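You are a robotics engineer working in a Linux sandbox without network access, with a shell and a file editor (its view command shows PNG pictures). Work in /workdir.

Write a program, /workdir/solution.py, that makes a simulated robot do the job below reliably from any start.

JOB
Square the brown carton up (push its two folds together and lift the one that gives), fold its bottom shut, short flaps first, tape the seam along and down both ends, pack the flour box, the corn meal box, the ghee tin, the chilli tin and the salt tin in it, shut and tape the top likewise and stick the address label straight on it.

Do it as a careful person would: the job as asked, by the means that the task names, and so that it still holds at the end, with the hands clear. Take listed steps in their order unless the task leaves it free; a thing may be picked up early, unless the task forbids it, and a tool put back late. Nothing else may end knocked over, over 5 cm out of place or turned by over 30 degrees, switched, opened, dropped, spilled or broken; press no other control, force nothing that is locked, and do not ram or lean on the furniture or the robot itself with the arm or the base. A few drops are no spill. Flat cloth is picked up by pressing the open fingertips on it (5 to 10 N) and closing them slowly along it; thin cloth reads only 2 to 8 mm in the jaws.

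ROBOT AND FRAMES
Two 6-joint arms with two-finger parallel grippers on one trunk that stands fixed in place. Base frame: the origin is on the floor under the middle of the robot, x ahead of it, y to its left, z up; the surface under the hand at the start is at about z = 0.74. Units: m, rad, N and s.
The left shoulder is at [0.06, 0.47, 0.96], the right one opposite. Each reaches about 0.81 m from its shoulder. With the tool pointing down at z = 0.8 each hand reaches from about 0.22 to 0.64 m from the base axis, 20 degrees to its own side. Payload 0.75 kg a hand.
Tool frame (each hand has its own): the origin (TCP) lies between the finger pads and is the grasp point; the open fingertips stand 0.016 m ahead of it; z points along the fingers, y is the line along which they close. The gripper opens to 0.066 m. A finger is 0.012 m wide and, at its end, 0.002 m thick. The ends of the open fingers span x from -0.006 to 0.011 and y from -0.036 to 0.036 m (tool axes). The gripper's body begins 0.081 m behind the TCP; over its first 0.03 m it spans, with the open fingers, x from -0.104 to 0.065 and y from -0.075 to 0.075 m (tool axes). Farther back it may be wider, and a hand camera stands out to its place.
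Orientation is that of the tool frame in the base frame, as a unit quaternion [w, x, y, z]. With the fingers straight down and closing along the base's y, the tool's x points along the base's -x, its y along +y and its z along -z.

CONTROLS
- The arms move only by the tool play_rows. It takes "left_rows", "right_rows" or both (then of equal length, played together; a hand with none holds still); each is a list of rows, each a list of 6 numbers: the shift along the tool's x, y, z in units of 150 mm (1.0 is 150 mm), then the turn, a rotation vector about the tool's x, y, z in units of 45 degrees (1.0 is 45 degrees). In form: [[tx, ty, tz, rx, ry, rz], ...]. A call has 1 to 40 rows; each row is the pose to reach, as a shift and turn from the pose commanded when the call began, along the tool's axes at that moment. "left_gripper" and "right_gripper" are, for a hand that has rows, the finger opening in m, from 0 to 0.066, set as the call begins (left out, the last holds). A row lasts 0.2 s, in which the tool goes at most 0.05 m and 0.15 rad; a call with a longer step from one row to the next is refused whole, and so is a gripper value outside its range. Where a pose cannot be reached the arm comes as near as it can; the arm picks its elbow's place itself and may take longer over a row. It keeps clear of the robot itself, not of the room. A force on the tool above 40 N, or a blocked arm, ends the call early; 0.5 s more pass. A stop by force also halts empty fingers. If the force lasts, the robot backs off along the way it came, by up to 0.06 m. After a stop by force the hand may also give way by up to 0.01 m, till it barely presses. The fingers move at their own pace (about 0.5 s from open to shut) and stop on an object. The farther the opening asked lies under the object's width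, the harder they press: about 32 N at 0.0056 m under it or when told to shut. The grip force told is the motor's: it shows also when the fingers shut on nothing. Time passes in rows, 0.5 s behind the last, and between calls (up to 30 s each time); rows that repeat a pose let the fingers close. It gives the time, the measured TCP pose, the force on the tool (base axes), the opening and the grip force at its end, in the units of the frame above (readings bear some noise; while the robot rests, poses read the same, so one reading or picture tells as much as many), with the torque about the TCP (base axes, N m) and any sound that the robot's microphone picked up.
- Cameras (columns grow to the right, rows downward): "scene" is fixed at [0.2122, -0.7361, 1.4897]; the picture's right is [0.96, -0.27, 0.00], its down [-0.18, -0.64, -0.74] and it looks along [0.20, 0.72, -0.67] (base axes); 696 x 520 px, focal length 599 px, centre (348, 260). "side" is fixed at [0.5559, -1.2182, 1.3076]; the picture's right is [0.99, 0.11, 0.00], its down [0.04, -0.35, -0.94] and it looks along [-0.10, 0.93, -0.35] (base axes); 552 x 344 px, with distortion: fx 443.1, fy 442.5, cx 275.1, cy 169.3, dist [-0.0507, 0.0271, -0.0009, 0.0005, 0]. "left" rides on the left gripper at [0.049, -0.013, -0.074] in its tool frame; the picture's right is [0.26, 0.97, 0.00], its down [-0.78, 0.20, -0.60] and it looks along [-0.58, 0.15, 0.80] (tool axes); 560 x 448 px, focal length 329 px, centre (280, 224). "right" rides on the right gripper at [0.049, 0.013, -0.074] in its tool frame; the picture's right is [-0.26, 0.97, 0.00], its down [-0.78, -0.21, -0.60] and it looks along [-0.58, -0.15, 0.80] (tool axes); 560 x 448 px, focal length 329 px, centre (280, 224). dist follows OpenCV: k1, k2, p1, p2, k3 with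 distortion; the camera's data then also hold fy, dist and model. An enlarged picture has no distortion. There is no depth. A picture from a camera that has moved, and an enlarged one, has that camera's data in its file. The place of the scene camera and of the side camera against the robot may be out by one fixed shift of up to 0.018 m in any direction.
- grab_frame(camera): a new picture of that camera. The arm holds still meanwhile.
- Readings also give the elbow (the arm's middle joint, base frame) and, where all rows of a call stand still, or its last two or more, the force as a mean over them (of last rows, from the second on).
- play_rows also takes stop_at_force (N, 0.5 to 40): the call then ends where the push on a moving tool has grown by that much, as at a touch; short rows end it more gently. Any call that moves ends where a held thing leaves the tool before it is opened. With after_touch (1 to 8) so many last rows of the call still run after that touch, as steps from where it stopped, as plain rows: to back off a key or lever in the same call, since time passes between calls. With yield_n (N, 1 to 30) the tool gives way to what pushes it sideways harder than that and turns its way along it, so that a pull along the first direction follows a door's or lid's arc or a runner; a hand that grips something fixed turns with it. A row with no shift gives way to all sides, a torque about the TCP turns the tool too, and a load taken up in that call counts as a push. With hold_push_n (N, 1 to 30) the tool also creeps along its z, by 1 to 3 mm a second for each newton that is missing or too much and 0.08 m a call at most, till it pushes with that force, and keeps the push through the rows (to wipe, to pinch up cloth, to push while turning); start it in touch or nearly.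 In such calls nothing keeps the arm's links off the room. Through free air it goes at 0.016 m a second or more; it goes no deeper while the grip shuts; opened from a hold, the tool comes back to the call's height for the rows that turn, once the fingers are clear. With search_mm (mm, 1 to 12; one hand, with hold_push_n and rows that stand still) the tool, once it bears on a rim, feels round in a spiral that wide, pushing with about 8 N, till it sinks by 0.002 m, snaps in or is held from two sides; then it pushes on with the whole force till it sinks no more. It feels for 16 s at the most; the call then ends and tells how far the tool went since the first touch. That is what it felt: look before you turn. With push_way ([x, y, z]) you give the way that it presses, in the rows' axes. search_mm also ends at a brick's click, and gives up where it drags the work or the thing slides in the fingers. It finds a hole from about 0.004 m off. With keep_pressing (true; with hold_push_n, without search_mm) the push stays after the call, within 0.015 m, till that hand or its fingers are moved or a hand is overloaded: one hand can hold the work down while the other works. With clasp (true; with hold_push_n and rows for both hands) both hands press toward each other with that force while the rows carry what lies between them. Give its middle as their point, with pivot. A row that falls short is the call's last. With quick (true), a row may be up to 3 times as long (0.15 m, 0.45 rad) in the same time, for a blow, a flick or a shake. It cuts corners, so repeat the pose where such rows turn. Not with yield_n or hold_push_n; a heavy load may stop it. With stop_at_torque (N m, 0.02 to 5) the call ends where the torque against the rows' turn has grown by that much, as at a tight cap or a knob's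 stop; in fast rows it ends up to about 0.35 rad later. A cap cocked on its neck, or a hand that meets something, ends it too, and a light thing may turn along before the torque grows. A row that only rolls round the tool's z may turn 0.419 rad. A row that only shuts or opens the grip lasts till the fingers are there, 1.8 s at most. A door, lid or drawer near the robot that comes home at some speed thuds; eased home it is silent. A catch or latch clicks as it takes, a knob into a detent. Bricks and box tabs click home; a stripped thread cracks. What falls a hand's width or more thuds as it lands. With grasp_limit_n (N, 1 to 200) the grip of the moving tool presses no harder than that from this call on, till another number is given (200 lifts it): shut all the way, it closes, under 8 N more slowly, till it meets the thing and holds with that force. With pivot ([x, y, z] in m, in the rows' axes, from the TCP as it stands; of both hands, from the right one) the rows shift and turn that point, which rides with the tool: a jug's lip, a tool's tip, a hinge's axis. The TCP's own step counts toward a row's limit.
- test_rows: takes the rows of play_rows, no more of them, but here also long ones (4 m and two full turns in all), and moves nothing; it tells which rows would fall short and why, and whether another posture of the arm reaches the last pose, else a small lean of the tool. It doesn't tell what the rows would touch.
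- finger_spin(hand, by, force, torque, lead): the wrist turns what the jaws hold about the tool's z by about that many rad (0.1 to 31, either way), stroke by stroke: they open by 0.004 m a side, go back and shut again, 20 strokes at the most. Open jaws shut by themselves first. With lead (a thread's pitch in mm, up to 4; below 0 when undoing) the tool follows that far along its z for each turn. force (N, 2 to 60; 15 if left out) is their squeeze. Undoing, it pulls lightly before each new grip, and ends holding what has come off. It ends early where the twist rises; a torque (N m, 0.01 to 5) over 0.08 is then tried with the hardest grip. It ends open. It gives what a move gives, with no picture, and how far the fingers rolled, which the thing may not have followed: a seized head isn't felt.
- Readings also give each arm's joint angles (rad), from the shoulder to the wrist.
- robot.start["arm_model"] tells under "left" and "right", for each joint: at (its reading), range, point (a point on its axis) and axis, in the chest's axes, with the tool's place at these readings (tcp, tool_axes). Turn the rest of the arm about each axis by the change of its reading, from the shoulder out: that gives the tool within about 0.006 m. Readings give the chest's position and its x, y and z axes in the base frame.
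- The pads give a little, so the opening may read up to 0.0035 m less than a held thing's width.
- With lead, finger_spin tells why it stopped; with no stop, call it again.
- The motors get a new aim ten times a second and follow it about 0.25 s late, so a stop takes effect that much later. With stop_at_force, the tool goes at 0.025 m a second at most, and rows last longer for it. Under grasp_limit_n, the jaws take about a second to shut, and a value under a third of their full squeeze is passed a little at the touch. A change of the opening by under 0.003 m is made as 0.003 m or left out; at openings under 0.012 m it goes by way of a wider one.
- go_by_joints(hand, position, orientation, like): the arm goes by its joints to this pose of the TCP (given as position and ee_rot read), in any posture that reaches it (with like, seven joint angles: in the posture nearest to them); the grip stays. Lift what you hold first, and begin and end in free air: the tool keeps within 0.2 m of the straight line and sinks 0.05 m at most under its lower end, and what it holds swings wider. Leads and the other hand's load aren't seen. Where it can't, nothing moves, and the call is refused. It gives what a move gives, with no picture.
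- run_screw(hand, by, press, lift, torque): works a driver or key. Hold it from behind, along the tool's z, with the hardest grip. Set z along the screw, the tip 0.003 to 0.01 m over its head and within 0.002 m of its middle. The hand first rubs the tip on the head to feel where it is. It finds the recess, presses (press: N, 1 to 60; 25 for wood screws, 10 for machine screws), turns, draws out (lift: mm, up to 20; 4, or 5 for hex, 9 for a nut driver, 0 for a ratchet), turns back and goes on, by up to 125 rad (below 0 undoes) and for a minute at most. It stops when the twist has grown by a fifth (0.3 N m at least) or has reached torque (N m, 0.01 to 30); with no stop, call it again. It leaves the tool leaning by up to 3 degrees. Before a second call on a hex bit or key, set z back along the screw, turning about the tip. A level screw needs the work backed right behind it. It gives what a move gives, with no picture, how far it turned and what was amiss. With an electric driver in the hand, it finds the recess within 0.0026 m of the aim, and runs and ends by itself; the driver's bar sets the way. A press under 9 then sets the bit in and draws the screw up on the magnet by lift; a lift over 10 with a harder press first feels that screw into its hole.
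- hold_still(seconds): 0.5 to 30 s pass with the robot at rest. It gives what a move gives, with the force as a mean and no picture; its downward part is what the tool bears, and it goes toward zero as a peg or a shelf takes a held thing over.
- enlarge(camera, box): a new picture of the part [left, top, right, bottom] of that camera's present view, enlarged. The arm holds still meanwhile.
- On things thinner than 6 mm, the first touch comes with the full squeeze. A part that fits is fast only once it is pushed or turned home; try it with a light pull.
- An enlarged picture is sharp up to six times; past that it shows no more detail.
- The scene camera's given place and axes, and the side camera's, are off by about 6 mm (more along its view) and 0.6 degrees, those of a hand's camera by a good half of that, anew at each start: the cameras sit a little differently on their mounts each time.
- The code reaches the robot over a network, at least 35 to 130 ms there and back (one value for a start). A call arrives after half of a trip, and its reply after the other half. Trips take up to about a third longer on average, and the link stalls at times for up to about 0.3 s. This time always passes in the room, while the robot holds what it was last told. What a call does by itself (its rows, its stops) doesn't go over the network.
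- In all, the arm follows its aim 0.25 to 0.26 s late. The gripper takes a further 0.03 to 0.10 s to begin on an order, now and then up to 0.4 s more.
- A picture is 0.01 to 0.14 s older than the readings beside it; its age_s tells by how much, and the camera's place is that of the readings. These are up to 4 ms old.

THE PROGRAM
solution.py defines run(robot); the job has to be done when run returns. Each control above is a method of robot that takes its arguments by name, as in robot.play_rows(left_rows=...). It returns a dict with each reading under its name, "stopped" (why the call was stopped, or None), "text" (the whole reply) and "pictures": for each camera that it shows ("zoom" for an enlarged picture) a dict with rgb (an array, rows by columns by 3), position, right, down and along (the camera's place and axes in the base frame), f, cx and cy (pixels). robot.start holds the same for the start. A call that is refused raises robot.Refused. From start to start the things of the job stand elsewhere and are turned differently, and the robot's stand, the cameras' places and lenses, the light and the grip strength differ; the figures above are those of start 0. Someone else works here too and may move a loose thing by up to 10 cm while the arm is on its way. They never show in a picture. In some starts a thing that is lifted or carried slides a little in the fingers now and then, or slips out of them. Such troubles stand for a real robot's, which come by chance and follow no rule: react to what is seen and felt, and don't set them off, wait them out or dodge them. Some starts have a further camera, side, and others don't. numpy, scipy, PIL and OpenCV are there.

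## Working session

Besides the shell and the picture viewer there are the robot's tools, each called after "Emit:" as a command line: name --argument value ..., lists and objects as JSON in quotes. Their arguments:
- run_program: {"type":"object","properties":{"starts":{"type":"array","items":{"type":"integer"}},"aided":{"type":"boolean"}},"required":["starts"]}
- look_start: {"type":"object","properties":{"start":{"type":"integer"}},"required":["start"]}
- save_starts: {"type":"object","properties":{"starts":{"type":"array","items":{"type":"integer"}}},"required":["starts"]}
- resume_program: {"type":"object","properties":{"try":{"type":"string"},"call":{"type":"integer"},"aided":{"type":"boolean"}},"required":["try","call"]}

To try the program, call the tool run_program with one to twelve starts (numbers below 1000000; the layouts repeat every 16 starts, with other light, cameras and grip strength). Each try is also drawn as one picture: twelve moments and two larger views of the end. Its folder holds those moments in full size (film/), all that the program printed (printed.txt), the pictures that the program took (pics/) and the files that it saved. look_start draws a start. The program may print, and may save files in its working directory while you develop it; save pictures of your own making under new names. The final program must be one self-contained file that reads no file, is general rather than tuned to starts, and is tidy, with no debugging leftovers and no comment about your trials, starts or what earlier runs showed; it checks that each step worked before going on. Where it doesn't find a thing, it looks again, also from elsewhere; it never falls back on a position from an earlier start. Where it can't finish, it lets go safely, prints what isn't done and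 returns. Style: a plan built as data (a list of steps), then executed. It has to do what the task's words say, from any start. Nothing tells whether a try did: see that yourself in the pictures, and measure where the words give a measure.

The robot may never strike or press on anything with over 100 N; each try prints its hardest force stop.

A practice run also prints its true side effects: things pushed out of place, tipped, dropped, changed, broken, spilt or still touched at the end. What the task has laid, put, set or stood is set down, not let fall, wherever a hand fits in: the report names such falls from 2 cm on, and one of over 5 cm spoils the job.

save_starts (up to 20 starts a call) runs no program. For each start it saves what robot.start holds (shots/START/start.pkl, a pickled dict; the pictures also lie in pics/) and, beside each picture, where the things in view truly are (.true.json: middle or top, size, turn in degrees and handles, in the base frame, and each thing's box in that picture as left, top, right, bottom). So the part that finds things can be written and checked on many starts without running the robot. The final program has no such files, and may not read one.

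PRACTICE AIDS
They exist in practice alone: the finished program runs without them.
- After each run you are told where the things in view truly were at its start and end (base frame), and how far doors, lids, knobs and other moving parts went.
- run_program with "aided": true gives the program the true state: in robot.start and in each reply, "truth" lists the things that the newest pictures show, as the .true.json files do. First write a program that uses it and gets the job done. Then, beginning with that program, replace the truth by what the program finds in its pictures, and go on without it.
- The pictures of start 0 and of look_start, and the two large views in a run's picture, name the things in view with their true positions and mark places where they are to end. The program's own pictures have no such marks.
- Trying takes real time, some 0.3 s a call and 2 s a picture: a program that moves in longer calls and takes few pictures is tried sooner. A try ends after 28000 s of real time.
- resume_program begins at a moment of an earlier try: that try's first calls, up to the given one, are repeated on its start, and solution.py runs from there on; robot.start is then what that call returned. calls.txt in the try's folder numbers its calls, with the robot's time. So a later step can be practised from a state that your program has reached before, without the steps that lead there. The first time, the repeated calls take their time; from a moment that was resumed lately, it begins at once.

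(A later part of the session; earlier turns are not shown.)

```bash
sed -n '1,520p' /tmp/final.py
```

```text
"""Make up a flat carton, pack it, tape it and label it, with two arms and their hand cameras.

PLAN, at the end of this file, lists the steps, each with the check that has to hold before the next one begins.
"""

import collections
import contextlib
import copy
import itertools
import math

import cv2
import numpy as np
from scipy.ndimage import map_coordinates
from scipy.spatial.transform import Rotation

rad = math.radians
X, Y, UP = np.eye(3)
TABLE = 0.74
TIP = 0.016


class Trouble(Exception):
    """A step did not work and cannot be mended."""


# ---------------------------------------------------------------- geometry

def unit(v):
    v = np.asarray(v, float)
    return v / np.linalg.norm(v)


def heading(angle):
    return np.array([math.cos(angle), math.sin(angle), 0.0])


def wrap(angle, period=2 * math.pi):
    return (angle + period / 2) % period - period / 2


def rotm(axis, angle):
    x, y, z = unit(axis)
    K = np.array([[0, -z, y], [z, 0, -x], [-y, x, 0]])
    return np.eye(3) + math.sin(angle) * K + (1 - math.cos(angle)) * K @ K


def rotvec(R):
    return Rotation.from_matrix(R).as_rotvec()


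def pose(p, R=None):
    T = np.eye(4)
    T[:3, 3] = p
    if R is not None:
        T[:3, :3] = R
    return T


def level(p, yaw):
    return pose(p, rotm(UP, yaw))


def inv(T):
    return pose(-T[:3, :3].T @ T[:3, 3], T[:3, :3].T)


def at(T, p):
    return np.asarray(p, float) @ T[:3, :3].T + T[:3, 3]


def axes(z, y=None, x=None):
    """The rotation with this z axis whose y (or x) axis lies nearest to the one given."""
    z = unit(z)
    if y is not None:
        y = unit(np.asarray(y, float) - z * np.dot(y, z))
        return np.column_stack([np.cross(y, z), y, z])
    x = unit(np.asarray(x, float) - z * np.dot(x, z))
    return np.column_stack([x, np.cross(z, x), z])


def slant(degrees, toward):
    """The direction that leans so far from straight down toward a level one."""
    return -UP * math.cos(rad(degrees)) + np.asarray(toward) * math.sin(rad(degrees))


def tip(p, R):
    """The tool pose whose fingertips stand at p."""
    return pose(np.asarray(p, float) - TIP * R[:, 2], R)


def shifted(T, d):
    return pose(T[:3, 3] + np.asarray(d, float), T[:3, :3])


def backed(T, d):
    return shifted(T, -d * T[:3, 2])


def swung(T, point, axis, angle):
    R = rotm(axis, angle)
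    return pose(point + R @ (T[:3, 3] - point), R @ T[:3, :3])


def blend(A, B, s):
    turn = Rotation.from_rotvec(s * rotvec(A[:3, :3].T @ B[:3, :3])).as_matrix()
    return pose(A[:3, 3] + s * (B[:3, 3] - A[:3, 3]), A[:3, :3] @ turn)


def carried(T, A, B):
    """T, shifted and turned on the spot as much as it takes from A to B."""
    return pose(T[:3, 3] + B[:3, 3] - A[:3, 3], B[:3, :3] @ A[:3, :3].T @ T[:3, :3])


def twist(v):
    return pose(v[3:], Rotation.from_rotvec(v[:3]).as_matrix())


def yaw_of(T):
    return math.atan2(T[1, 0], T[0, 0])


def apart(A, B):
    return np.linalg.norm(A[:3, 3] - B[:3, 3]), np.linalg.norm(rotvec(A[:3, :3].T @ B[:3, :3]))


def camera_pose(picture):
    return pose(picture["position"], np.column_stack([picture[k] for k in ("right", "down", "along")]))


# ---------------------------------------------------------------- the arms

REACH, FULL_REACH, ELBOW_ROOM = 0.585, 0.599, 0.05
JOINTS = [0, 1, 3, 4, 5, 6]
STIFFNESS = np.array([65.0, 300, 300, 30, 80, 13])
HAND = np.array([[0, 0.036, TIP], [0, -0.036, TIP], [0, 0.075, -0.078], [0, -0.075, -0.078], [0.066, 0, -0.075],
                 [-0.11, 0, -0.10], [-0.11, 0, -0.145], [0.04, 0, -0.2], [-0.04, 0, -0.2]])


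class Arm:
    """One arm: its kinematics, its readings, where it is meant to be (aim) and what it was told (cmd)."""

    def __init__(self, name, start):
        model, chest = start["arm_model"][name], np.array(start["chest position"])
        self.name = name
        self.side = 1 if name == "left" else -1
        self.zero = np.array(model["at"])[JOINTS]
        self.limits = np.array(model["range"])[JOINTS]
        self.points = np.array(model["point"])[JOINTS] + chest
        self.axes = np.array([unit(model["axis"][i]) for i in JOINTS])
        R = np.array(model["tool_axes"]).T
        self.home = pose(np.array(model["tcp"]) + chest, axes(R[:, 2], y=R[:, 1]))
        self.shoulder = self.points[1]
        self.wall = abs(self.shoulder[1]) + 0.15
        self.offset, self.lens = np.zeros(6), np.zeros(6)
        self.park = pose([0.33, 0.33 * self.side, 1.03], axes(-UP, y=Y))
        self.hold(None)
        self.read(start)
        self.rebase()
        self.mount = inv(self.reading) @ camera_pose(start["pictures"][name])

    def read(self, reply):
        n = self.name
        w, x, y, z = reply[n + "_ee_rot"]
        self.reading = pose(reply[n + "_position"], Rotation.from_quat([x, y, z, w]).as_matrix())
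        self.q = np.array(reply[n + "_joint angles"])[JOINTS]
        self.T = self.corrected(self.reading, self.q, self.offset)
        self.gap = reply[n + "_finger_gap"]

    def corrected(self, T, q, offset):
        """Where the tool is when it reads T at the joint readings q, if these are out by offset."""
        return carried(T, self.fk(q - self.offset)[0], self.fk(q - self.offset + offset)[0])

    def calibrate(self, offset, lens):
        """Take over by how much the joints' readings and the place of the hand's camera are out."""
        self.aim = carried(self.aim, self.fk(self.q_aim)[0], self.fk(self.q_aim - self.offset + offset)[0])
        self.offset, self.lens = offset, lens
        self.T = self.corrected(self.reading, self.q, offset)

    def hold(self, weight, middle=(0, 0, 0), contact=(0, 0, TIP)):
        """Note what the hand carries: its weight (N), its middle and the point that it pushes with (tool frame)."""
        self.burden, self.contact = (weight or 0.0, np.array(middle, float)), np.array(contact, float)

    def rebase(self):
        """Begin anew from where the arm is, as the robot does after a stop."""
        self.aim, self.cmd = self.T, self.reading
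        self.q_aim = self.ik(self.T, self.q)[0]
        self.slack, self.push, self.trim = np.zeros(6), np.zeros(3), np.zeros(3)

    @property
    def tips(self):
        return at(self.T, [0, 0, TIP])

    @property
    def lag(self):
        """How far the fingertips are short of their aim."""
        return at(self.aim, [0, 0, TIP]) - self.tips

    def fk(self, q):
        R, t = np.eye(3), np.zeros(3)
        points, lines = np.empty((6, 3)), np.empty((6, 3))
        for i in range(6):
            points[i], lines[i] = R @ self.points[i] + t, R @ self.axes[i]
            R = R @ rotm(self.axes[i], q[i] + self.offset[i] - self.zero[i])
            t = points[i] - R @ self.points[i]
        return pose(t, R) @ self.home, points, lines

    def ik(self, T, q, rounds=40):
        q = np.array(q, float)
        for _ in range(rounds):
            F, points, lines = self.fk(q)
            e = np.r_[T[:3, 3] - F[:3, 3], 0.2 * rotvec(T[:3, :3] @ F[:3, :3].T)]
            if np.linalg.norm(e) < 1e-4:
                break
            J = np.vstack([np.cross(lines, F[:3, 3] - points).T, 0.2 * lines.T])
            d = J.T @ np.linalg.solve(J @ J.T + 1e-4 * np.eye(6), e)
            q = np.clip(q + d * min(1, 0.4 / np.abs(d).max()), self.limits[:, 0], self.limits[:, 1])
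        return q, np.linalg.norm(e)

    def postures(self, T):
        """The joint angles, elbow up, that reach T."""
        found = []
        for roll in (-2.2, -0.7, 0.7, 2.2):
            for bend in (-1.0, 1.0):
                for spin in (-1.6, 1.6):
                    q, miss = self.ik(T, [0.6, 0.3, 1.5, roll, bend, spin], 25)
                    if miss < 3e-4 and all(np.abs(q - other).max() > 0.1 for other in found):
                        found.append(q)
        return found

    def room(self, q, poses):
        """How far (rad) the joints stay from their limits and from a stretched wrist along poses; -1 if out of reach."""
        least, T = 1.0, self.fk(q)[0]
        for goal in poses:
            d, a = apart(T, goal)
            n = max(1, math.ceil(max(d / 0.04, a / 0.15)))
            for i in range(n):
                nxt, miss = self.ik(blend(T, goal, (i + 1) / n), q, 12)
                if miss > 3e-4 or np.abs(nxt - q).max() > 0.7:
                    return -1.0
                q = nxt
                least = min(least, (q - self.limits[:, 0]).min(), (self.limits[:, 1] - q).min(), abs(q[4]))
            T = goal
        return least

    def route(self, q_goal):
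        """Joint angles by which the wrist turns evenly to q_goal while no part of the hand sinks on the way."""
        ends = self.aim, self.fk(q_goal)[0]
        lowest = [at(T, HAND)[:, 2].min() for T in ends]
        n = math.ceil(max(apart(*ends)[0] / 0.035, np.abs(q_goal - self.q_aim).max() / 0.1, 1))
        way = []
        for s in np.arange(1, n) / n:
            q = self.q_aim + s * (q_goal - self.q_aim)
            for _ in range(8):
                F, points, lines = self.fk(q)
                e = blend(*ends, s)[:3, 3] - F[:3, 3]
                e[2] = lowest[0] + s * (lowest[1] - lowest[0]) - at(F, HAND)[:, 2].min()
                e = self.drawn_in(shifted(F, e), 1.0)[:3, 3] - F[:3, 3]
                J = np.cross(lines[:3], F[:3, 3] - points[:3]).T
                q[:3] += np.clip(J.T @ np.linalg.solve(J @ J.T + 2e-3 * np.eye(3), e), -0.2, 0.2)
                q[2] = np.clip(q[2], 0.6, 2.8)
            way.append(q)
        return way + [q_goal]

    def span(self, T):
        """How far the wrist is from the shoulder with the tool at T."""
        return np.linalg.norm(at(T, [0, 0, -0.2]) - self.shoulder)

    def elbow_out(self, T):
        """How far the elbow, if it folds back, stands out to the left of the shoulder with the tool at T."""
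        d = at(T, [0, 0, -0.2]) - self.shoulder
        rise = math.atan2(d[2], math.hypot(*d[:2])) + math.acos(min(np.linalg.norm(d) / 0.606, 1))
        return 0.306 * min(math.cos(rise), 0) * unit(d[:2])[1]

    def drawn_in(self, T, reach=FULL_REACH):
        """T, shifted level as far as it takes to bring the wrist within reach and to keep hand and elbow off the wall."""
        T = shifted(T, min(self.wall - np.interp(T[2, 3], [0.82, 0.9], [0, 0.02]) - at(T, HAND)[:, 1].max(), 0) * Y)
        d = at(T, [0, 0, -0.2]) - self.shoulder
        out = unit(d * [1, 1, 0])
        while self.elbow_out(T) > ELBOW_ROOM:
            T = shifted(T, 0.002 * out)
        return shifted(T, min(math.sqrt(max(reach ** 2 - d[2] ** 2, 0)) - d @ out, 0) * out)

    def gaze(self, eye, target, down=-UP):
        """The tool pose that puts the hand's camera at eye, with target in its picture above the fingers."""
        return pose(eye, axes(np.asarray(target) - eye, y=down) @ rotm(X, -0.2)) @ inv(self.mount)

    def give(self, way):
        """How far (m) the fingertips yield along way for each newton along it."""
        F, points, lines = self.fk(self.q_aim)
        return float(((np.cross(lines, at(F, self.contact) - points) @ way) ** 2 / STIFFNESS).sum())

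    def advance(self, T, push):
        """Aim at T with this push at the fingertips; returns the pose to command, which leads by the joints' give."""
        q, _ = self.ik(shifted(T, self.trim), self.q_aim)
        F, points, lines = self.fk(q)
        lever = np.cross(lines[1], points[4] - points[1])[2]
        low = np.array([-0.003, min(0.068 * lever, -0.008), -0.016, -0.003, -0.004, -0.004])
        high = np.array([0.003, 0.010 * lever, 0.0, 0.003, 0.004, 0.004])
        give = np.cross(lines, at(F, self.contact) - points) / STIFFNESS[:, None]
        sag = np.cross(lines, at(F, self.burden[1]) - points)[:, 2] * self.burden[0] / STIFFNESS
        self.slack = np.clip(self.slack + 3 * (q - self.q_aim) + 4 * give @ (push - self.push), low, high)
        self.aim, self.q_aim, self.push = T, q, push
        return carried(shifted(T, self.trim), F, self.fk(q - self.offset + self.slack + sag + give @ push)[0])


class Bot:
    """Moves both arms through absolute poses."""

    def __init__(self, robot):
        self.robot = robot
        self.last, self.sounds = robot.start, ""
        self.L, self.R = Arm("left", robot.start), Arm("right", robot.start)
        self.arms = (self.L, self.R)

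    def took(self, reply):
        self.last = reply
        self.sounds += str(reply.get("heard") or "") + " "
        for arm in self.arms:
            arm.read(reply)
        return reply

    def listen(self):
        """What has been heard since the last time."""
        sounds, self.sounds = self.sounds, ""
        return sounds

    def tell(self, arm, T, q):
        """Command the pose T outright, in the posture q."""
        x, y, z, w = Rotation.from_matrix(T[:3, :3]).as_quat()
        like = np.insert(q, 2, 0.0).tolist()
        try:
            self.took(self.robot.go_by_joints(hand=arm.name, position=T[:3, 3].tolist(), orientation=[w, x, y, z], like=like))
        except self.robot.Refused:
            return False
        arm.cmd = T
        return not self.last["stopped"]

    def anchor(self, arm):
        """Make the arm's command the one that keeps it where it is, after it has fallen short."""
        slack = arm.slack
        arm.rebase()
        arm.slack = slack
        arm.cmd = arm.advance(arm.aim, arm.push)
        self.tell(arm, arm.cmd, arm.q)

    def change_posture(self, arm, q_goal):
        """Go to q_goal by rows, but by the joints where the wrist passes through its stretched position."""
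        way, side = arm.route(q_goal), np.sign(arm.q_aim[4])
        before = [q for q in way if q[4] * side > 0.25 or q_goal[4] * side > 0]
        after = [q for q in way[len(before):] if q[4] * side < -0.25] or way[len(before):][-1:]
        if before and self.move({arm: [arm.fk(q)[0] for q in before]}, step=0.04, turn=0.14):
            return
        if after:
            arm.q_aim = after[0]
            if not self.tell(arm, arm.advance(arm.fk(after[0])[0], arm.push), after[0]):
                return self.anchor(arm)
            self.move({arm: [arm.fk(q)[0] for q in after]}, step=0.04, turn=0.14)

    def ready(self, arm, poses):
        """Take the arm through free air to the first of poses, in a posture from which it can follow the others."""
        arm.trim, poses = np.zeros(3), [arm.drawn_in(T) for T in poses]
        for attempt in range(3):
            if attempt and arm.tips[2] < TABLE + 0.2:
                self.move({arm: shifted(arm.aim, 0.06 * UP)})
            if arm.room(arm.q_aim, poses) > 0.15:
                self.move({arm: poses[0]}, step=0.04, turn=0.13)
            else:
                scored = [(min(arm.room(q, poses), 0.3) - 0.03 * np.abs(q - arm.q).sum(), tuple(q)) for q in arm.postures(poses[0])]
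                if not scored or max(scored)[0] < -0.5:
                    break
                self.change_posture(arm, np.array(max(scored)[1]))
            if apart(arm.T, arm.aim)[0] > 0.025:
                self.anchor(arm)
            arm.q_aim = arm.ik(arm.aim, arm.q)[0]
            if apart(arm.aim, poses[0])[0] < 0.001 and arm.room(arm.q_aim, poses) > 0:
                return
        raise Trouble(f"the {arm.name} arm cannot reach its work")

    def settle(self, *arms):
        """Make up, in the moves that follow, for how far these hands rest from their aims in free air."""
        for arm in arms:
            arm.trim = np.clip(arm.trim + arm.lag, -0.02, 0.02)

    def move(self, ways, grips=None, pushes=None, step=0.03, turn=0.11, rest=0, **options):
        """Take each arm in ways through its poses, together. Returns why it was stopped, or None."""
        grips, pushes = grips or {}, pushes or {}
        ways = {arm: [arm.drawn_in(T) for T in np.reshape(w, (-1, 4, 4))] for arm, w in ways.items()}
        for arm in list(grips) + list(pushes):
            ways.setdefault(arm, [arm.aim])
        legs = max(len(w) for w in ways.values())
        ways = {arm: [arm.aim] + w + [w[-1]] * (legs - len(w)) for arm, w in ways.items()}
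        aims = {arm: [] for arm in ways}
        for i in range(legs):
            spans = [apart(w[i], w[i + 1]) for w in ways.values()]
            n = max(1, *(math.ceil(max(d / step, a / turn)) for d, a in spans))
            for arm, w in ways.items():
                aims[arm] += [arm.drawn_in(blend(w[i], w[i + 1], (j + 1) / n)) for j in range(n)]
        cmds = {}
        for arm, poses in aims.items():
            first, last = arm.push, np.asarray(pushes.get(arm, np.zeros(3)), float)
            cmds[arm] = [arm.cmd] + [arm.advance(T, first + (last - first) * (j + 1) / len(poses)) for j, T in enumerate(poses)]
        rows = {arm: [] for arm in ways}
        for i in range(len(next(iter(aims.values())))):
            spans = [apart(c[i], c[i + 1]) for c in cmds.values()]
            n = max(1, *(math.ceil(max(d / min(0.048, step + 0.008), a / 0.145)) for d, a in spans))
            for arm, c in cmds.items():
                rows[arm] += [blend(c[i], c[i + 1], (j + 1) / n) for j in range(n)]
        for arm in rows:
            rows[arm] += rows[arm][-1:] * rest
        for i in range(0, len(next(iter(rows.values()))), 40):
            call = dict(options)
            for arm, poses in rows.items():
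                steps = [inv(arm.cmd) @ T for T in poses[i:i + 40]]
                call[arm.name + "_rows"] = [np.r_[D[:3, 3] / 0.15, rotvec(D[:3, :3]) / (math.pi / 4)].tolist() for D in steps]
                arm.cmd = poses[i:i + 40][-1]
                if i == 0 and arm in grips:
                    call[arm.name + "_gripper"] = float(grips[arm])
            stopped = self.took(self.robot.play_rows(**call))["stopped"]
            if stopped or "out of reach" in self.last["text"]:
                for arm in rows:
                    (Arm.rebase if stopped else self.anchor)(arm)
                return stopped or "out of reach"
        return None



# ---------------------------------------------------------------- pictures

def ramp(v, low, high):
    return np.clip((v - low) / (high - low), 0, 1)


class View:
    """A picture, its colours measured against grey, and its camera."""

    def __init__(self, picture, arm=None):
        self.rgb, self.arm = picture["rgb"], arm
        self.camera = camera_pose(picture)
        self.f, self.centre = picture["f"], np.array([picture["cx"], picture["cy"]])
        if arm is not None:
            self.reading, self.q, self.mount = arm.reading, arm.q, inv(arm.reading) @ self.camera
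            self.camera = self.placed(arm.offset, arm.lens)
        smooth = cv2.GaussianBlur(self.rgb.astype(np.float32), (0, 0), 0.8)
        r, g, b = np.moveaxis(np.log(smooth + 8), 2, 0)
        light, warm, green = smooth.mean(2), r - b, g - (r + b) / 2
        grey = (np.abs(warm - 0.03) < 0.2) & (np.abs(green) < 0.08) & (light > 70) & (light < 240)
        usual = [np.median(v[grey]) for v in (light, warm, green)] if grey.sum() > 500 else [130.0, 0.0, 0.0]
        self.light, self.warm, self.green = light / usual[0], warm - usual[1], green - usual[2]
        dark = (self.light < 0.55) & (np.abs(self.warm) < 0.17) & (np.abs(self.green) < 0.08) | (smooth.max(2) < 0.38 * usual[0])
        self.hidden = cv2.dilate(cv2.morphologyEx(dark.astype(np.uint8), cv2.MORPH_OPEN, np.ones((7, 7))), np.ones((7, 7)))

    def placed(self, offset, lens):
        """The pose of a hand's camera if the joints' readings and its mount are out by so much."""
        return self.arm.corrected(self.reading, self.q, offset) @ twist(lens) @ self.mount

    def colour(self, name):
        """How much (0 to 1) each pixel has of this colour."""
        w, g = self.warm, self.green
        if name == "brown":
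            return ramp(w, 0.12, 0.42) * ramp(g + 0.06 * w, -0.06, -0.02) * ramp(0.25 * w - g, -0.05, -0.01)
        if name == "orange":
            return ramp(w, 0.66, 0.9) * ramp(g, -0.08, -0.03) * ramp(0.26 * w - g, -0.02, 0.03)
        if name == "red":
            return ramp(w, 0.15, 0.55) * ramp(-g - 0.15 * w, -0.02, 0.04)
        if name == "yellow":
            return ramp(w, 0.3, 0.9) * ramp(g - 0.25 * w, -0.02, 0.03)
        if name == "blue":
            return ramp(-w, 0.12, 0.45) * ramp(-g, -0.25, -0.15)
        if name == "green":
            return ramp(g - 1.2 * np.maximum(w, 0), 0.1, 0.3)
        coarse = cv2.resize(self.light, None, fx=0.125, fy=0.125, interpolation=cv2.INTER_AREA)
        n = 1 + 2 * math.ceil(0.006 * self.f / max(self.camera[2, 3] - TABLE - 0.06, 0.1))
        filled = cv2.morphologyEx(coarse, cv2.MORPH_CLOSE, np.ones((5, 5)))
        around = cv2.dilate(cv2.morphologyEx(filled, cv2.MORPH_OPEN, cv2.getStructuringElement(cv2.MORPH_ELLIPSE, (n, n))), np.ones((5, 5)))
        around = cv2.resize(np.maximum(around, 0.9), self.light.shape[::-1])
        return ramp(self.light / around, 1.0, 1.3) * ramp(-np.hypot(w, g), -0.35, -0.25)

    def pixels(self, points, camera=None):
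        p = at(inv(self.camera if camera is None else camera), points)
        return self.centre + self.f * p[..., :2] / np.maximum(p[..., 2:], 0.02)

    def ground(self, pixels, z):
        """Where the rays through these pixels meet the height z."""
        u = (np.asarray(pixels, float) - self.centre) / self.f
        d = np.concatenate([u, np.ones_like(u[..., :1])], -1) @ self.camera[:3, :3].T
        return self.camera[:3, 3] + d * (z - self.camera[2, 3]) / np.minimum(d[..., 2:], -1e-3)

    def sample(self, image, pixels, outside=0.0):
        u = np.asarray(pixels, np.float32)
        values = map_coordinates(image, [u[..., 1].ravel(), u[..., 0].ravel()], np.float32, order=1, cval=outside)
        return values.reshape(u.shape[:-1])

    def cover(self, solids, shrink=1, camera=None):
        """The picture of convex solids, and the pixels of their corners."""
        image = np.zeros([n // shrink for n in self.rgb.shape[:2]], np.uint8)
        u = self.pixels(np.concatenate(solids), camera)
        fixed = np.round(np.clip((u + 0.5) / shrink - 0.5, -4000, 4000) * 8).astype(np.int32)
        for corners in np.split(fixed, np.cumsum([len(solid) for solid in solids])[:-1]):
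            cv2.fillConvexPoly(image, cv2.convexHull(corners), 1, shift=3)
        return image, u

    def outline(self, solids, camera=None, spacing=5):
        """Points along the outline of convex solids: the two corners that each lies between, its share, its normal."""
        cover, u = self.cover(solids, 1, camera)
        rims, first = [], 0
        for solid in solids:
            hull = first + cv2.convexHull(u[first:first + len(solid)].astype(np.float32), returnPoints=False)[:, 0]
            rims += zip(hull, np.roll(hull, -1))
            first += len(solid)
        rows = []
        for i, j in rims:
            length = np.linalg.norm(u[j] - u[i])
            n = min(200, int(length / spacing + 0.7))
            rows += [(i, j, (k + 0.5) / n, (u[j, 1] - u[i, 1]) / length, (u[i, 0] - u[j, 0]) / length) for k in range(n)]
        rows = np.array(rows).reshape(-1, 5)
        i, j, t, normal = rows[:, 0].astype(int), rows[:, 1].astype(int), rows[:, 2:3], rows[:, 3:]
        p = u[i] * (1 - t) + u[j] * t
        free = sum(self.sample(cover, p + d * normal, 1) for d in (1.8, 4.5)) < 0.5
        free &= self.sample(cover, p - 3 * normal) > 0.5
```

```bash
sed -n '521,1080p' /tmp/final.py
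```

```text
        return i[free], j[free], t[free], normal[free]

    def edges(self, mask, points, normals, reach):
        """How far along each normal the mask ends, how sharply, and whether that place can be seen."""
        d = np.arange(-reach - 3, reach + 4)
        line = points[:, None] + d[:, None] * normals[:, None]
        profile, blind = self.sample(mask, line), self.sample(self.hidden, line, 1) > 0
        part = lambda v, k: v[:, 3 + k:v.shape[1] - 3 + k]
        fall = sum(w * (part(profile, -k) - part(profile, k)) for k, w in ((1, 0.4), (2, 0.35), (3, 0.25)))
        fall[part(blind, 0) | part(blind, 2) | part(blind, -2)] = 0
        best = np.argmax(fall * (1 - 0.4 * (d[3:-3] / reach) ** 2), 1)
        a, b, c = (fall[np.arange(len(best)), np.clip(best + k, 0, 2 * reach)] for k in (-1, 0, 1))
        fine = np.clip(0.5 * (a - c) / np.minimum(a - 2 * b + c, -1e-3), -0.5, 0.5)
        return best - reach + fine, b, ~blind[:, reach + 3]


def fit(shape, guess, doubt, views, masks, reaches=(14, 10, 7, 5, 4, 4), cameras=None, start=None):
    """Adjust the values of a shape till its outline lies on the masks' edges; doubt is how far each may be from guess.

    Returns the values, the share of the visible outline that lies on an edge, and the number of such points."""
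    guess, doubt = np.array(guess, float), np.array(doubt, float)
    cameras = cameras or (lambda values: [view.camera for view in views])
    x = guess if start is None else np.array(start, float)
    for reach in reaches:
        solids, places = shape(x), cameras(x)
        varied = [(np.concatenate(shape(x + d)), cameras(x + d)) for d in 1e-3 * np.diag(doubt)]
        slopes, offsets, weights, visible = [], [], [], 0
        for k, (view, mask) in enumerate(zip(views, masks)):
            i, j, t, normal = view.outline(solids, places[k])
            u = np.array([view.pixels(corners, moved[k]) for corners, moved in [(np.concatenate(solids), places)] + varied])
            p = u[:, i] * (1 - t) + u[:, j] * t
            offset, sharpness, seen = view.edges(mask, p[0], normal, reach)
            slopes.append(1e3 * ((p[1:] - p[0]) * normal).sum(2).T)
            offsets.append(offset)
            weights.append(ramp(sharpness, 0.15, 0.45))
            visible += seen.sum()
        J, offset, weight = np.concatenate(slopes), np.concatenate(offsets), np.concatenate(weights)
        step = np.zeros(len(x))
        for width in (reach, 0.6 * reach, 0.4 * reach):
            w = weight / (1 + ((offset - J @ step) / width) ** 2) ** 2 / (0.75 * reach) ** 2
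            step = np.linalg.solve(J.T @ (J * w[:, None]) + np.eye(len(x)), J.T @ (w * offset) - (x - guess) / doubt)
        x = x + step * doubt
    good = int(((np.abs(offset - J @ step) < 2.2) & (weight > 0.3)).sum())
    return x, good / max(visible, 1), good


def coverage(shape, views, masks):
    """A score, by a shape's values, of how much it covers of the masks and how little of the rest."""
    gains = [cv2.resize((2 * mask - 1) * (1 - view.hidden), None, fx=0.25, fy=0.25, interpolation=cv2.INTER_AREA)
             for view, mask in zip(views, masks)]

    def score(x):
        solids = shape(x)
        return sum(float(gain[view.cover(solids, 4)[0] > 0].sum()) for view, gain in zip(views, gains))

    return score


def swing(score, x, hinges):
    """The values x, with the angles of these hinges changed where another one scores clearly better."""
    for i in hinges:
        tried = [np.r_[x[:i], rad(angle), x[i + 1:]] for angle in range(-70, 91, 10)]
        scores = np.array([score(values) for values in tried])
        if scores.max() > score(x) + 50:
            x = min(itertools.compress(tried, scores > scores.max() - 10), key=lambda values: abs(values[i] - x[i]))
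    return x


def search(shape, seeds, strides, views, masks, keep=3):
    """The values, starting from the best few seeds, at which a shape covers the masks best."""
    score, found = coverage(shape, views, masks), []
    for best, x in sorted(((score(x), tuple(x)) for x in np.array(seeds, float)), reverse=True)[:keep]:
        steps = np.diag(strides)[np.nonzero(strides)]
        for scale in (1, 1, 0.5, 0.25):
            for _ in range(12):
                nearby = max((score(x + d), tuple(x + d)) for d in scale * np.vstack([steps, -steps]))
                if nearby[0] <= best:
                    break
                best, x = nearby
        found.append((best, x))
    return [np.array(x) for _, x in sorted(found, reverse=True)]


def blobs(views, masks, z, size):
    """Where patches of the masks, about size across, lie if they are at the height z."""
    places = []
    for view, mask in zip(views, masks):
        solid = cv2.morphologyEx((mask > 0.5).astype(np.uint8), cv2.MORPH_CLOSE, np.ones((5, 5)))
        _, _, stats, middles = cv2.connectedComponentsWithStats(solid)
        for area, p in zip(stats[1:, 4], view.ground(middles[1:], z)):
            across = math.sqrt(area) * np.linalg.norm(p - view.camera[:3, 3]) / view.f
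            if 0.35 * size < across < 3 * size and 0.1 < p[0] < 0.9 and abs(p[1]) < 0.85:
                places.append(p[:2])
    return places


# ---------------------------------------------------------------- shapes

LONG, SHORT, FLAP, BOARD, INSET = 0.21, 0.15, 0.077, 0.0036, 0.002
HINGE = {"long": 0.0505, "short": 0.0465}
CUBE = np.array([[i, j, k] for i in (0, 1) for j in (0, 1) for k in (0, 1)], float)
LYING = np.column_stack([X, UP, -Y])


def block(corner, *sides):
    return corner + CUBE @ np.array(sides)


def slab(middle, size):
    return np.asarray(middle) + (CUBE - 0.5) * size


def drum(x, y, radius, low, high, corners=20):
    return np.array([[x, y, z] + radius * heading(a) for a in np.arange(corners) * 2 * math.pi / corners for z in (low, high)])


def carton(upper, lower, shear=0.0, stance=np.eye(3)):
    """The boards of the carton as it rests on the table.

    upper and lower are the flaps' angles, inward, at the walls toward -y, +x, +y and -x; shear leans the short walls."""
    across = SHORT * heading(math.pi / 2 - shear)
    posts = np.array([0 * X, LONG * X, LONG * X + across, across]) - (LONG * X + across) / 2
    boards = []
    for k, kind in enumerate(("long", "short") * 2):
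        a, side = posts[k], posts[(k + 1) % 4] - posts[k]
        u, h = unit(side), HINGE[kind]
        out = np.array([u[1], -u[0], 0])
        boards.append(block(a - h * UP, side, BOARD * out, 2 * h * UP))
        for way, angle in ((UP, upper[k]), (-UP, lower[k])):
            c, s = math.cos(angle), math.sin(angle)
            n = c * out + s * way
            boards.append(block(a + INSET * u + h * way + BOARD / 2 * (out - n), side - 2 * INSET * u, BOARD * n, FLAP * (c * way - s * out)))
    boards = np.array(boards) @ stance.T
    return boards - boards[..., 2].min() * UP


def placed(solids):
    """The shape of solids that stand on the table at x, y and yaw."""
    return lambda v: [at(level([v[0], v[1], TABLE], v[2]), solid) for solid in solids]


FLAT = carton([0] * 4, [0] * 4, rad(88), LYING)
GUN_RED = [slab([-0.0893, -0.0167, 0], [0.1285, 0.021, 0.03]), drum(0.0353, 0.0100, 0.037, 0.024, 0.0255)]
Thing = collections.namedtuple("Thing", "colour solids size turns")
THINGS = {
    "flour box": Thing("blue", [slab([0, 0, 0.021], [0.10, 0.054, 0.042])], (0.10, 0.054, 0.042), range(0, 180, 30)),
    "corn meal box": Thing("yellow", [slab([0, 0, 0.021], [0.10, 0.054, 0.042])], (0.10, 0.054, 0.042), range(0, 180, 30)),
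    "ghee tin": Thing("green", [drum(0, 0, 0.0245, 0.041, 0.042)], (0.054, 0.054, 0.042), [0]),
    "chilli tin": Thing("red", [drum(0, 0, 0.0205, 0.035, 0.036)], (0.046, 0.046, 0.036), [0]),
    "salt tin": Thing("white", [drum(0, 0, 0.0215, 0.035, 0.036)], (0.046, 0.046, 0.036), [0]),
    "tape gun": Thing("red", [solid + 0.029 * UP for solid in GUN_RED], (0.307, 0.075, 0.058), range(0, 360, 20)),
    "label": Thing("white", [slab([0, 0, 0.075], [0.114, 0.076, 0.0004])], (0.114, 0.076, 0.075), range(-90, 90, 30)),
}


def seen_as(name, view):
    """The view and the mask in which a thing shows; the label's feeder is dark but hides nothing."""
    if name == "label":
        view = copy.copy(view)
        view.hidden = 0 * view.hidden
    return view, view.colour(THINGS[name].colour)


def track(name, view, F):
    """The frame of a thing that is thought to be at F, or None if it isn't there."""
    thing, (view, mask) = THINGS[name], seen_as(name, view)
    shape = lambda v: [solid + (v[3] - TABLE) * UP for solid in placed(thing.solids)(v)]
    guess, doubt = np.array([*F[:2, 3], yaw_of(F), F[2, 3]]), [0.01, 0.01, 0.05 if len(thing.turns) > 1 else 1e-3, 0.004]
    found = []
    for dx, dy in itertools.product((0, -0.008, 0.008), repeat=2):
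        found.append(fit(shape, guess, doubt, [view], [mask], (20, 14, 10, 7, 5, 5), start=guess + [dx, dy, 0, 0]))
        if found[-1][1] > 0.85:
            break
    x, share, n = max(found, key=lambda f: f[1])
    return level([*x[:2], F[2, 3]], x[2]) if share > 0.55 and n > 15 else None


def shows(name, view, F):
    """Whether a good part of the place where a thing should be seen has its colour."""
    thing = THINGS[name]
    where = (view.cover([at(F, solid) for solid in thing.solids])[0] > 0) & (view.hidden == 0)
    return where.sum() > 50 and view.colour(thing.colour)[where].mean() > 0.2


def find(name, views, allowed):
    """The frame of a thing, at a place that is allowed, from the view that shows it best; or None."""
    thing = THINGS[name]
    shape, turning, found = placed(thing.solids), len(thing.turns) > 1, []
    for view, mask in (seen_as(name, view) for view in views):
        seeds = [[*p, rad(a)] for p in blobs([view], [mask], TABLE + thing.size[2], thing.size[1]) if allowed(p) for a in thing.turns]
        for guess in search(shape, seeds, [0.012, 0.012, 0.15 * turning], [view], [mask], 5):
            x, share, n = fit(shape, guess, [0.02, 0.02, 0.2 if turning else 1e-3], [view], [mask], (8, 6, 4, 4, 3))
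            whole = n / max(len(view.outline(shape(x), None)[0]), 1)
            u = (view.pixels(np.concatenate(shape(x))) - view.centre) / view.centre
            if share > 0.7 and whole > 0.6 and n > 12 and np.abs(u).max() < 1.02 and allowed(x[:2]):
                found.append((whole - 0.3 * np.linalg.norm(u.mean(0)), tuple(x)))
    return level([*max(found)[1][:2], TABLE], max(found)[1][2]) if found else None


def table_edge(views, out, span, along, unseen):
    """How far along out the table reaches: the longest straight step in colour within span, or unseen if none shows."""
    ds = np.arange(*span, 0.003)
    grid = ds[:, None, None] * out + np.arange(*along, 0.01)[:, None] * np.abs(np.cross(out, UP)) + TABLE * UP
    steps = np.zeros(len(ds))
    for view in views:
        u = view.pixels(grid)
        grey = (np.hypot(view.warm, view.green) < 0.12) & (view.light > 0.6) & (view.hidden == 0)
        light, warm, table = (view.sample(v, u, np.nan) for v in (np.log(view.light + 0.05), view.warm, grey.astype(np.float32)))
        change = np.nan_to_num(np.hypot(light[4:] - light[:-4], 2 * (warm[4:] - warm[:-4])) * table[:-4])
        steps[2:-2] += (ramp(change, 0.08, 0.25) * (np.nan_to_num(warm[4:]) < 0.42)).sum(1)
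    return ds[np.argmax(steps)] if steps.max() > 40 + 5 * np.median(steps) else unseen


# ---------------------------------------------------------------- finding things

GOODS = ("flour box", "corn meal box", "ghee tin", "chilli tin", "salt tin")
ARM_DOUBT = [0.012, 0.012, 0.015, 0.03, 0.03, 0.05] + [0.006] * 3 + [0.002] * 3
PLATFORM = 0.17


class Job(Bot):
    """The robot, and what it has found out about the things on the table."""

    def __init__(self, robot):
        super().__init__(robot)
        self.stance = self.box = self.shear = self.flaps = self.views = None
        self.near = self.far = None
        self.grip = self.gun_home = self.lid = None
        self.spots, self.sites, self.packed = {}, {}, set()
        self.unbroken = self.has_gun = False
        self.attempt = 0

    @property
    def upright(self):
        return self.stance == "upright"

    @property
    def top(self):
        """The height of the standing box's lid over the table."""
        return LOW if self.upright else HIGH

    def view(self, arm):
        return View(self.robot.grab_frame(camera=arm.name)["pictures"][arm.name], arm)

    def aim_at(self, arm, target, lean=15, distance=0.36, swing=0):
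        """The pose for a picture of target from the side of the arm's shoulder, or as near to that as the arm reaches."""
        target = np.array([*target[:2], TABLE + 0.02])
        for turn, more in itertools.product((swing, 0, 30, -30), (0, 10, -10, 20, -20, 30)):
            out = heading(math.atan2(*(target - arm.shoulder)[1::-1]) + rad(turn))
            T = arm.gaze(target - distance * slant(lean + more, out), target, -out)
            hand = at(T, HAND)
            if 0.25 < arm.span(T) < REACH and arm.elbow_out(T) < ELBOW_ROOM and hand[:, 0].min() > 0.08 and hand[:, 1].max() < arm.wall - 0.02:
                return T
        return arm.park

    def look(self, arm, target, *how):
        self.ready(arm, [self.aim_at(arm, target, *how)])
        return self.view(arm)

    def park(self, *arms):
        for arm in arms or self.arms:
            self.ready(arm, [arm.park])

    def wait(self, seconds):
        self.took(self.robot.hold_still(seconds=seconds))


def cardboard(views):
    return [view.colour("brown") * (1 - view.colour("orange")) for view in views]


def spot_flat_carton(job):
    """Roughly where the flat carton lies, give or take a half turn."""
    views = []
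    for arm in job.arms:
        views.append(job.look(arm, [0.42, 0.06 + 0.12 * job.attempt * arm.side], 25, 0.42))
        job.park(arm)
    masks = cardboard(views)
    seeds = [[*p, a] for p in blobs(views, masks, TABLE, 0.3) for a in np.radians(range(0, 180, 15))]
    return search(placed([FLAT.reshape(-1, 3)]), seeds, [0.02, 0.02, 0.1], views, masks)[:1]


def varied_looks(arm, target, count=7):
    """Poses that show target and differ in their joint angles as much as can be."""
    found = []
    for x, y, z, roll in itertools.product((0.24, 0.33, 0.42), (-0.06, 0.06, 0.18, 0.3), (1.08, 1.15), range(-120, 121, 40)):
        T = arm.gaze(np.array([x, target[1] + arm.side * y, z]), target, -heading(rad(roll)))
        hand = at(T, HAND)
        if hand[:, 2].min() > 0.93 and 0.15 < hand[:, 0].min() and hand[:, 0].max() < target[0] + 0.1 and arm.span(T) < REACH and arm.elbow_out(T) < ELBOW_ROOM:
            q, miss = arm.ik(T, [0.8, 0.3, 1.3, 0, 1.3, 0.5], 20)
            if miss < 3e-4 and q[4] > 0 and arm.room(q, [T]) > 0.3:
                found.append((q, T))
    chosen = found[:1]
    while len(chosen) < min(count, len(found)):
        chosen.append(max(found, key=lambda f: min(np.linalg.norm((f[0] - q) * [2, 2, 2, 1, 1.5, 0.6]) for q, _ in chosen)))
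    return [T for _, T in sorted(chosen, key=lambda f: f[0][5])]


def calibrate(job):
    """Find the flat carton, and from many views of it by how much the joints' readings and the cameras are out."""
    job.park()
    job.move({}, grips={job.L: 0.066, job.R: 0.066})
    errors = lambda x, arm: np.split(x[3:15] if arm is job.L else x[15:], 2)
    for guess in spot_flat_carton(job):
        views = []
        for arm in job.arms:
            for T in varied_looks(arm, np.array([*guess[:2], TABLE])):
                job.ready(arm, [T])
                views.append(job.view(arm))
            job.park(arm)
        masks, cameras = cardboard(views), lambda x: [view.placed(*errors(x, view.arm)) for view in views]
        x, share, _ = max((fit(placed(FLAT), np.r_[guess - [0, 0, half], np.zeros(24)], [0.05, 0.05, 0.2] + 2 * ARM_DOUBT, views, masks,
                               (60, 45, 32, 24, 16, 12, 8, 6, 4, 4, 4), cameras) for half in (0, math.pi)), key=lambda f: f[1])
        if share > 0.7:
            for arm in job.arms:
                arm.calibrate(*errors(x, arm))
            for view, camera in zip(views, cameras(x)):
                view.camera = camera
            job.stance, job.box = "flat", level([*x[:2], TABLE], x[2])
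            job.near = -table_edge(views, -X, (-0.46, -0.15), (-0.4, 0.6), -PLATFORM)
            job.far = max(job.near + 0.36, at(job.box, FLAT)[..., 0].max())


def may_lie(job, name):
    """A test of whether a thing may be at a place, given where the others are."""
    def test(p):
        others = [F for other, F in job.spots.items() if other != name and F[2, 3] == TABLE]
        side = p[1] > -0.05 if name in GOODS else p[1] < (job.spots["tape gun"][1, 3] - 0.05 if name == "label" else 0)
        return side and p[0] > job.near - 0.02 and all(np.linalg.norm(p - F[:2, 3]) > 0.04 for F in others)
    return test


def seek(job, name, views=()):
    """Find a thing: in the views at hand, else where it was seen last, else all over its side of the table."""
    arm = job.L if name in GOODS else job.R
    targets = [[x, y] for y in ((0.3, 0.5, 0.12) if arm is job.L else (-0.2, -0.4)) for x in (0.3, 0.46, 0.62)]
    looks = [(job.spots[name][:2, 3], 15, 0.34, swing) for swing in (0, 45) if name in job.spots]
    looks += [(target, lean, 0.38, swing) for lean, swing in ((20, 0), (30, -30 * arm.side)) for target in targets]
    F = find(name, views, may_lie(job, name))
    while F is None and looks:
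        F = find(name, [job.look(arm, *looks.pop(0))], may_lie(job, name))
    if F is None:
        raise Trouble(f"the {name} was not found")
    job.spots[name] = F
    return F


def survey(job):
    """Find the goods, the tape gun, the label and the table's left edge, where a wall may stand."""
    views = [job.look(job.L, [job.near + x, y], 20, 0.38) for x, y in ((0.12, 0.28), (0.12, 0.5), (0.35, 0.5), (0.35, 0.28))]
    job.L.wall = table_edge(views, Y, (0.5, 0.85), (job.near, job.near + 0.4), job.L.wall)
    for name in GOODS:
        job.L.wall = max(job.L.wall, seek(job, name, views)[1, 3] + 0.08)
    job.park(job.L)
    views = [job.look(job.R, [job.near + 0.25, y], 20, 0.38) for y in (-0.2, -0.38)]
    for name in ("tape gun", "label"):
        seek(job, name, views)
    job.gun_home = job.spots["tape gun"]
    job.park(job.R)


def around(guess):
    """Values of x, y and yaw round those of guess."""
    return [np.r_[guess[:2] + d, guess[2] + a] for d in itertools.product((-0.12, -0.06, 0, 0.06, 0.12), repeat=2) for a in (-0.4, 0, 0.4)]


Stance = collections.namedtuple("Stance", "name shape guess doubt height hinges")


def match(stance, views):
    """The values at which the carton, in this stance, fits the views; and how well, or 0 if it doesn't."""
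    _, shape, guess, doubt, _, hinges = stance
    masks, start = cardboard(views), guess
    for _ in range(4):
        x, share, n = fit(shape, start, doubt, views, masks, (30, 22, 16, 12, 8, 6, 5, 5))
        start = swing(coverage(shape, views, masks), x, hinges)
        if start is x and share > 0.55 and n > 60:
            return x, share
        if share < 0.45 or start is x:
            seeds = [np.r_[place, rest[3:]] for place in around(guess) for rest in (guess, start)]
            start = search(shape, seeds, [0.02, 0.02, 0.1] + [0] * (len(guess) - 3), views, masks)[0]
    return start, 0


def measure(job, *stances):
    """Look at the carton with both hands and note in which of these stances, the likeliest first, it is and where."""
    stances = list(stances)
    for attempt in range(3):
        height = max(stance.height for stance in stances)
        job.views, middle, found = [], np.array([*stances[0].guess[:2], TABLE + height / 2]), []
        for arm in job.arms:
            eye = [max(middle[0] - 0.1, 0.24) + 0.03 * attempt, middle[1] + arm.side * 0.27, TABLE + 0.33 + 0.4 * height]
            job.ready(arm, [arm.gaze(np.array(eye), middle)])
            job.views.append(job.view(arm))
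        for i, stance in enumerate(stances):
            x, share = match(stance, job.views)
            stances[i] = stance._replace(guess=x)
            found.append(share)
            if share > 0.8:
                break
        if max(found) > 0:
            job.stance, _, x, *_ = stances[np.argmax(found)]
            job.box, job.flaps, job.shear = level([*x[:2], TABLE], x[2]), np.degrees(x[3:7]), x[-1]
            return
    raise Trouble("the carton could not be measured")


def values_of(F, *more):
    return np.array([*F[:2, 3], yaw_of(F), *more])


def lying_flat(F):
    return Stance("flat", placed(FLAT), values_of(F), [0.03, 0.03, 0.15], 0, [])


def lying_open(F, shear):
    shape = lambda v: placed(carton([0] * 4, [0] * 4, v[3], LYING))(v)
    return Stance("tube", shape, values_of(F, shear), [0.03, 0.03, 0.15, 0.4], 0.15 * math.cos(shear), [3])


def standing(B, long, short, upright):
    """The standing box: after its place come the angles of its left, right, near and far upper flaps, and its shear."""
    shape = lambda v: placed(carton([v[3], v[5], v[4], v[6]], [upright * math.pi / 2] * 4, v[7]))(v)
    doubt = [0.03, 0.03, 0.15, 0.2, 0.2] + [0.05 if short > 80 else 0.2] * 2 + [0.02 if upright else 0.1]
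    guess = values_of(B, *np.radians([long, long, short, short, 0]))
    return Stance("upright" if upright else "bottom up", shape, guess, doubt, 0.16 if upright else 0.25, range(3, 7))


def on_its_end(B):
    shape = lambda v: placed(carton([math.pi / 2] * 4, [0] * 4, v[3], rotm(Y, -math.pi / 2)))(v)
    return Stance("on end", shape, values_of(B, 0), [0.03, 0.03, 0.15, 0.04], 0.2, [])


def measure_box(job, B, long, short):
    """Find the standing box near B, and the angles of its upper flaps, which should be near these."""
    measure(job, standing(B, long, short, job.upright))


def watch_box(job, view):
    """A function that tells where the box has gone since this view, from a new picture of the same hand in the same place."""
    B, shape = job.box, placed(standing(job.box, 0, 0, job.upright).shape([0, 0, 0, *np.radians(job.flaps), 0]) - TABLE * UP)

    def seen(guess, view):
        masks = cardboard([view])
        for start in (lambda: guess, lambda: search(shape, around(guess), [0.02, 0.02, 0.1], [view], masks)[0]):
            x, share, n = fit(shape, start(), [0.03, 0.03, 0.15], [view], masks, (22, 16, 12, 8, 6, 5, 5))
            if share > 0.6 and n > 40:
                return x
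        return guess

    first = last = seen(values_of(B), view)

    def frame():
        nonlocal last
        last = seen(last, job.view(view.arm))
        x = values_of(B) + last - first
        job.box = level([*x[:2], TABLE], x[2])
        return job.box

    return frame


# ---------------------------------------------------------------- room to work

BOX_DISCS = [(x, 0, 0.036, 0.042) for x in (-0.027, 0, 0.027)]
DISCS = {
    "flour box": BOX_DISCS, "corn meal box": BOX_DISCS,
    "ghee tin": [(0, 0, 0.027, 0.042)], "chilli tin": [(0, 0, 0.023, 0.036)], "salt tin": [(0, 0, 0.023, 0.036)],
    "tape gun": [(0.035, 0.009, 0.056, 0.058), (0.1, -0.03, 0.025, 0.058), (0.14, -0.05, 0.018, 0.058)]
    + [(x, -0.017, 0.015, 0.046) for x in np.arange(-0.145, -0.02, 0.02)],
    "label": [(0.026, 0, 0.08, 0.078), (-0.03, 0, 0.048, 0.078)],
}
GUN_RESERVE = 0.033
HAND_AT_GUN = np.array([[x, 0.04, 0] for x in (-0.06, -0.08, -0.1)])
RAIL = np.array([[x, y, -0.081] for x in (-0.032, 0.032) for y in (-0.075, 0.075)])
FINGERS = np.array([[x, s * y, z] for s in (-1, 1) for x, y, z in ((0, 0.036, TIP), (0.011, 0.038, 0), (-0.011, 0.038, 0),
                                                                   (0.018, 0.044, -0.025), (-0.018, 0.044, -0.025), (0, 0.055, -0.05))])


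def discs(job, names):
    """These things as upright discs: x, y, radius and top."""
    return np.array([[*at(job.spots[name], [x, y, 0])[:2], r, TABLE + top] for name in names for x, y, r, top in DISCS[name]] + [[9, 9, 0, 0]])


def clearance(points, obstacles):
    beside = np.linalg.norm(points[..., None, :2] - obstacles[:, :2], axis=-1) - obstacles[:, 2]
    return np.maximum(beside, points[..., None, 2] - obstacles[:, 3]).min((-1, -2))


def rim_points(long, wide, z=0.0):
    """Points round a rectangle."""
    ts = np.linspace(-0.5, 0.5, 9)
    return np.array([[long * a, wide * b, z] for t in ts for s in (-0.5, 0.5) for a, b in ((t, s), (s, t))])


def off_platform(points, height):
    """How far these points keep from the robot's platform, if it counts as so high."""
    return np.maximum(points[..., 0] - PLATFORM - 0.005, points[..., 2] - height).min(-1)


def hand_points(poses):
    return np.concatenate([at(T, np.vstack([FINGERS, HAND[2:]])) for T in poses])


Work = collections.namedtuple("Work", "left right outline support uses_gun", defaults=[False])


def margins(job, work, frames):
    """By how much, at each of these frames, the work stays in reach, on the table and clear of gun, label and robot."""
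    frames = np.array(frames)
    world = lambda p: np.einsum("nij,pj->npi", frames[:, :3, :3], np.array(p)) + frames[:, None, :3, 3]
    outline = world(work.outline)
    points = np.concatenate([outline, world(hand_points(work.left + work.right))], 1)
    reach = [REACH - np.linalg.norm(world([at(T, [0, 0, -0.2]) for T in poses]) - arm.shoulder, axis=2).max(1)
             for arm, poses in zip(job.arms, (work.left, work.right)) if poses]
    if work.uses_gun:
        reach[1] -= GUN_RESERVE
        reach.append(clearance(outline, np.array([[*p[:2], 0.018, 9] for p in at(job.spots["tape gun"], HAND_AT_GUN)])))
    return np.array(reach + [frames[:, 0, 3] - job.near - work.support, job.far + 0.01 - outline[..., 0].max(1),
                             off_platform(points, 0.845), off_platform(world(np.concatenate([at(T, RAIL) for T in work.left + work.right])), 0.877),
                             clearance(points, discs(job, ("tape gun", "label"))) - 0.008])


def suits(job, work, F):
    return margins(job, work, [F]).min() > 0


def site(job, work, yaws, liked):
    """The frame that leaves the work the widest margin and, of those with enough, lies nearest to the one liked."""
    frames = [level([x, y, TABLE], rad(a)) for x in np.arange(job.near + work.support - 0.02, job.far - 0.1, 0.01)
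              for y in np.arange(-0.08, 0.22, 0.01) for a in yaws]
    least = np.concatenate([margins(job, work, frames[i:i + 200]).min(0) for i in range(0, len(frames), 200)])
    far = [np.linalg.norm(F[:2, 3] - liked[:2, 3]) + 0.15 * abs(wrap(yaw_of(F) - yaw_of(liked))) for F in frames]
    best = frames[np.argmax(np.minimum(least, 0.012) - 0.05 * np.array(far))]
    return best


# ---------------------------------------------------------------- the goods

def facing(job, name, lean):
    """The frame of one of the goods, turned as far as it looks the same, that leaves the hand most room."""
    F, L = job.spots[name], job.L
    home = math.atan2(*(L.shoulder - F[:3, 3])[1::-1])
    turns = np.radians(range(-90, 91, 15)) if "tin" in name else wrap(yaw_of(F) - home + np.array([0, math.pi]))
    others = discs(job, [other for other in job.spots if other != name])
    if job.upright:
        others = np.vstack([others, [[*p[:2], 0.01, TABLE + 0.15] for p in at(job.box, rim_points(0.33, 0.27))]])

    def merit(turn):
        T = level(F[:3, 3], home + turn) @ grip_of(name, lean)
        room = clearance(hand_points([T]), others), REACH - L.span(T), L.wall - 0.01 - at(T, HAND)[:, 1].max()
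        return min(*room, 2 * off_platform(at(T, RAIL), 0.877), 0.015) - 0.005 * abs(turn)

    return level(F[:3, 3], home + max(turns, key=merit))


def within_reach(job, T):
    """T, leant by up to 8 degrees about the fingertips if that brings the wrist within reach."""
    out = np.cross(UP, T[:3, 3] - job.L.shoulder)
    for lean in (0, 3, 6, 8):
```

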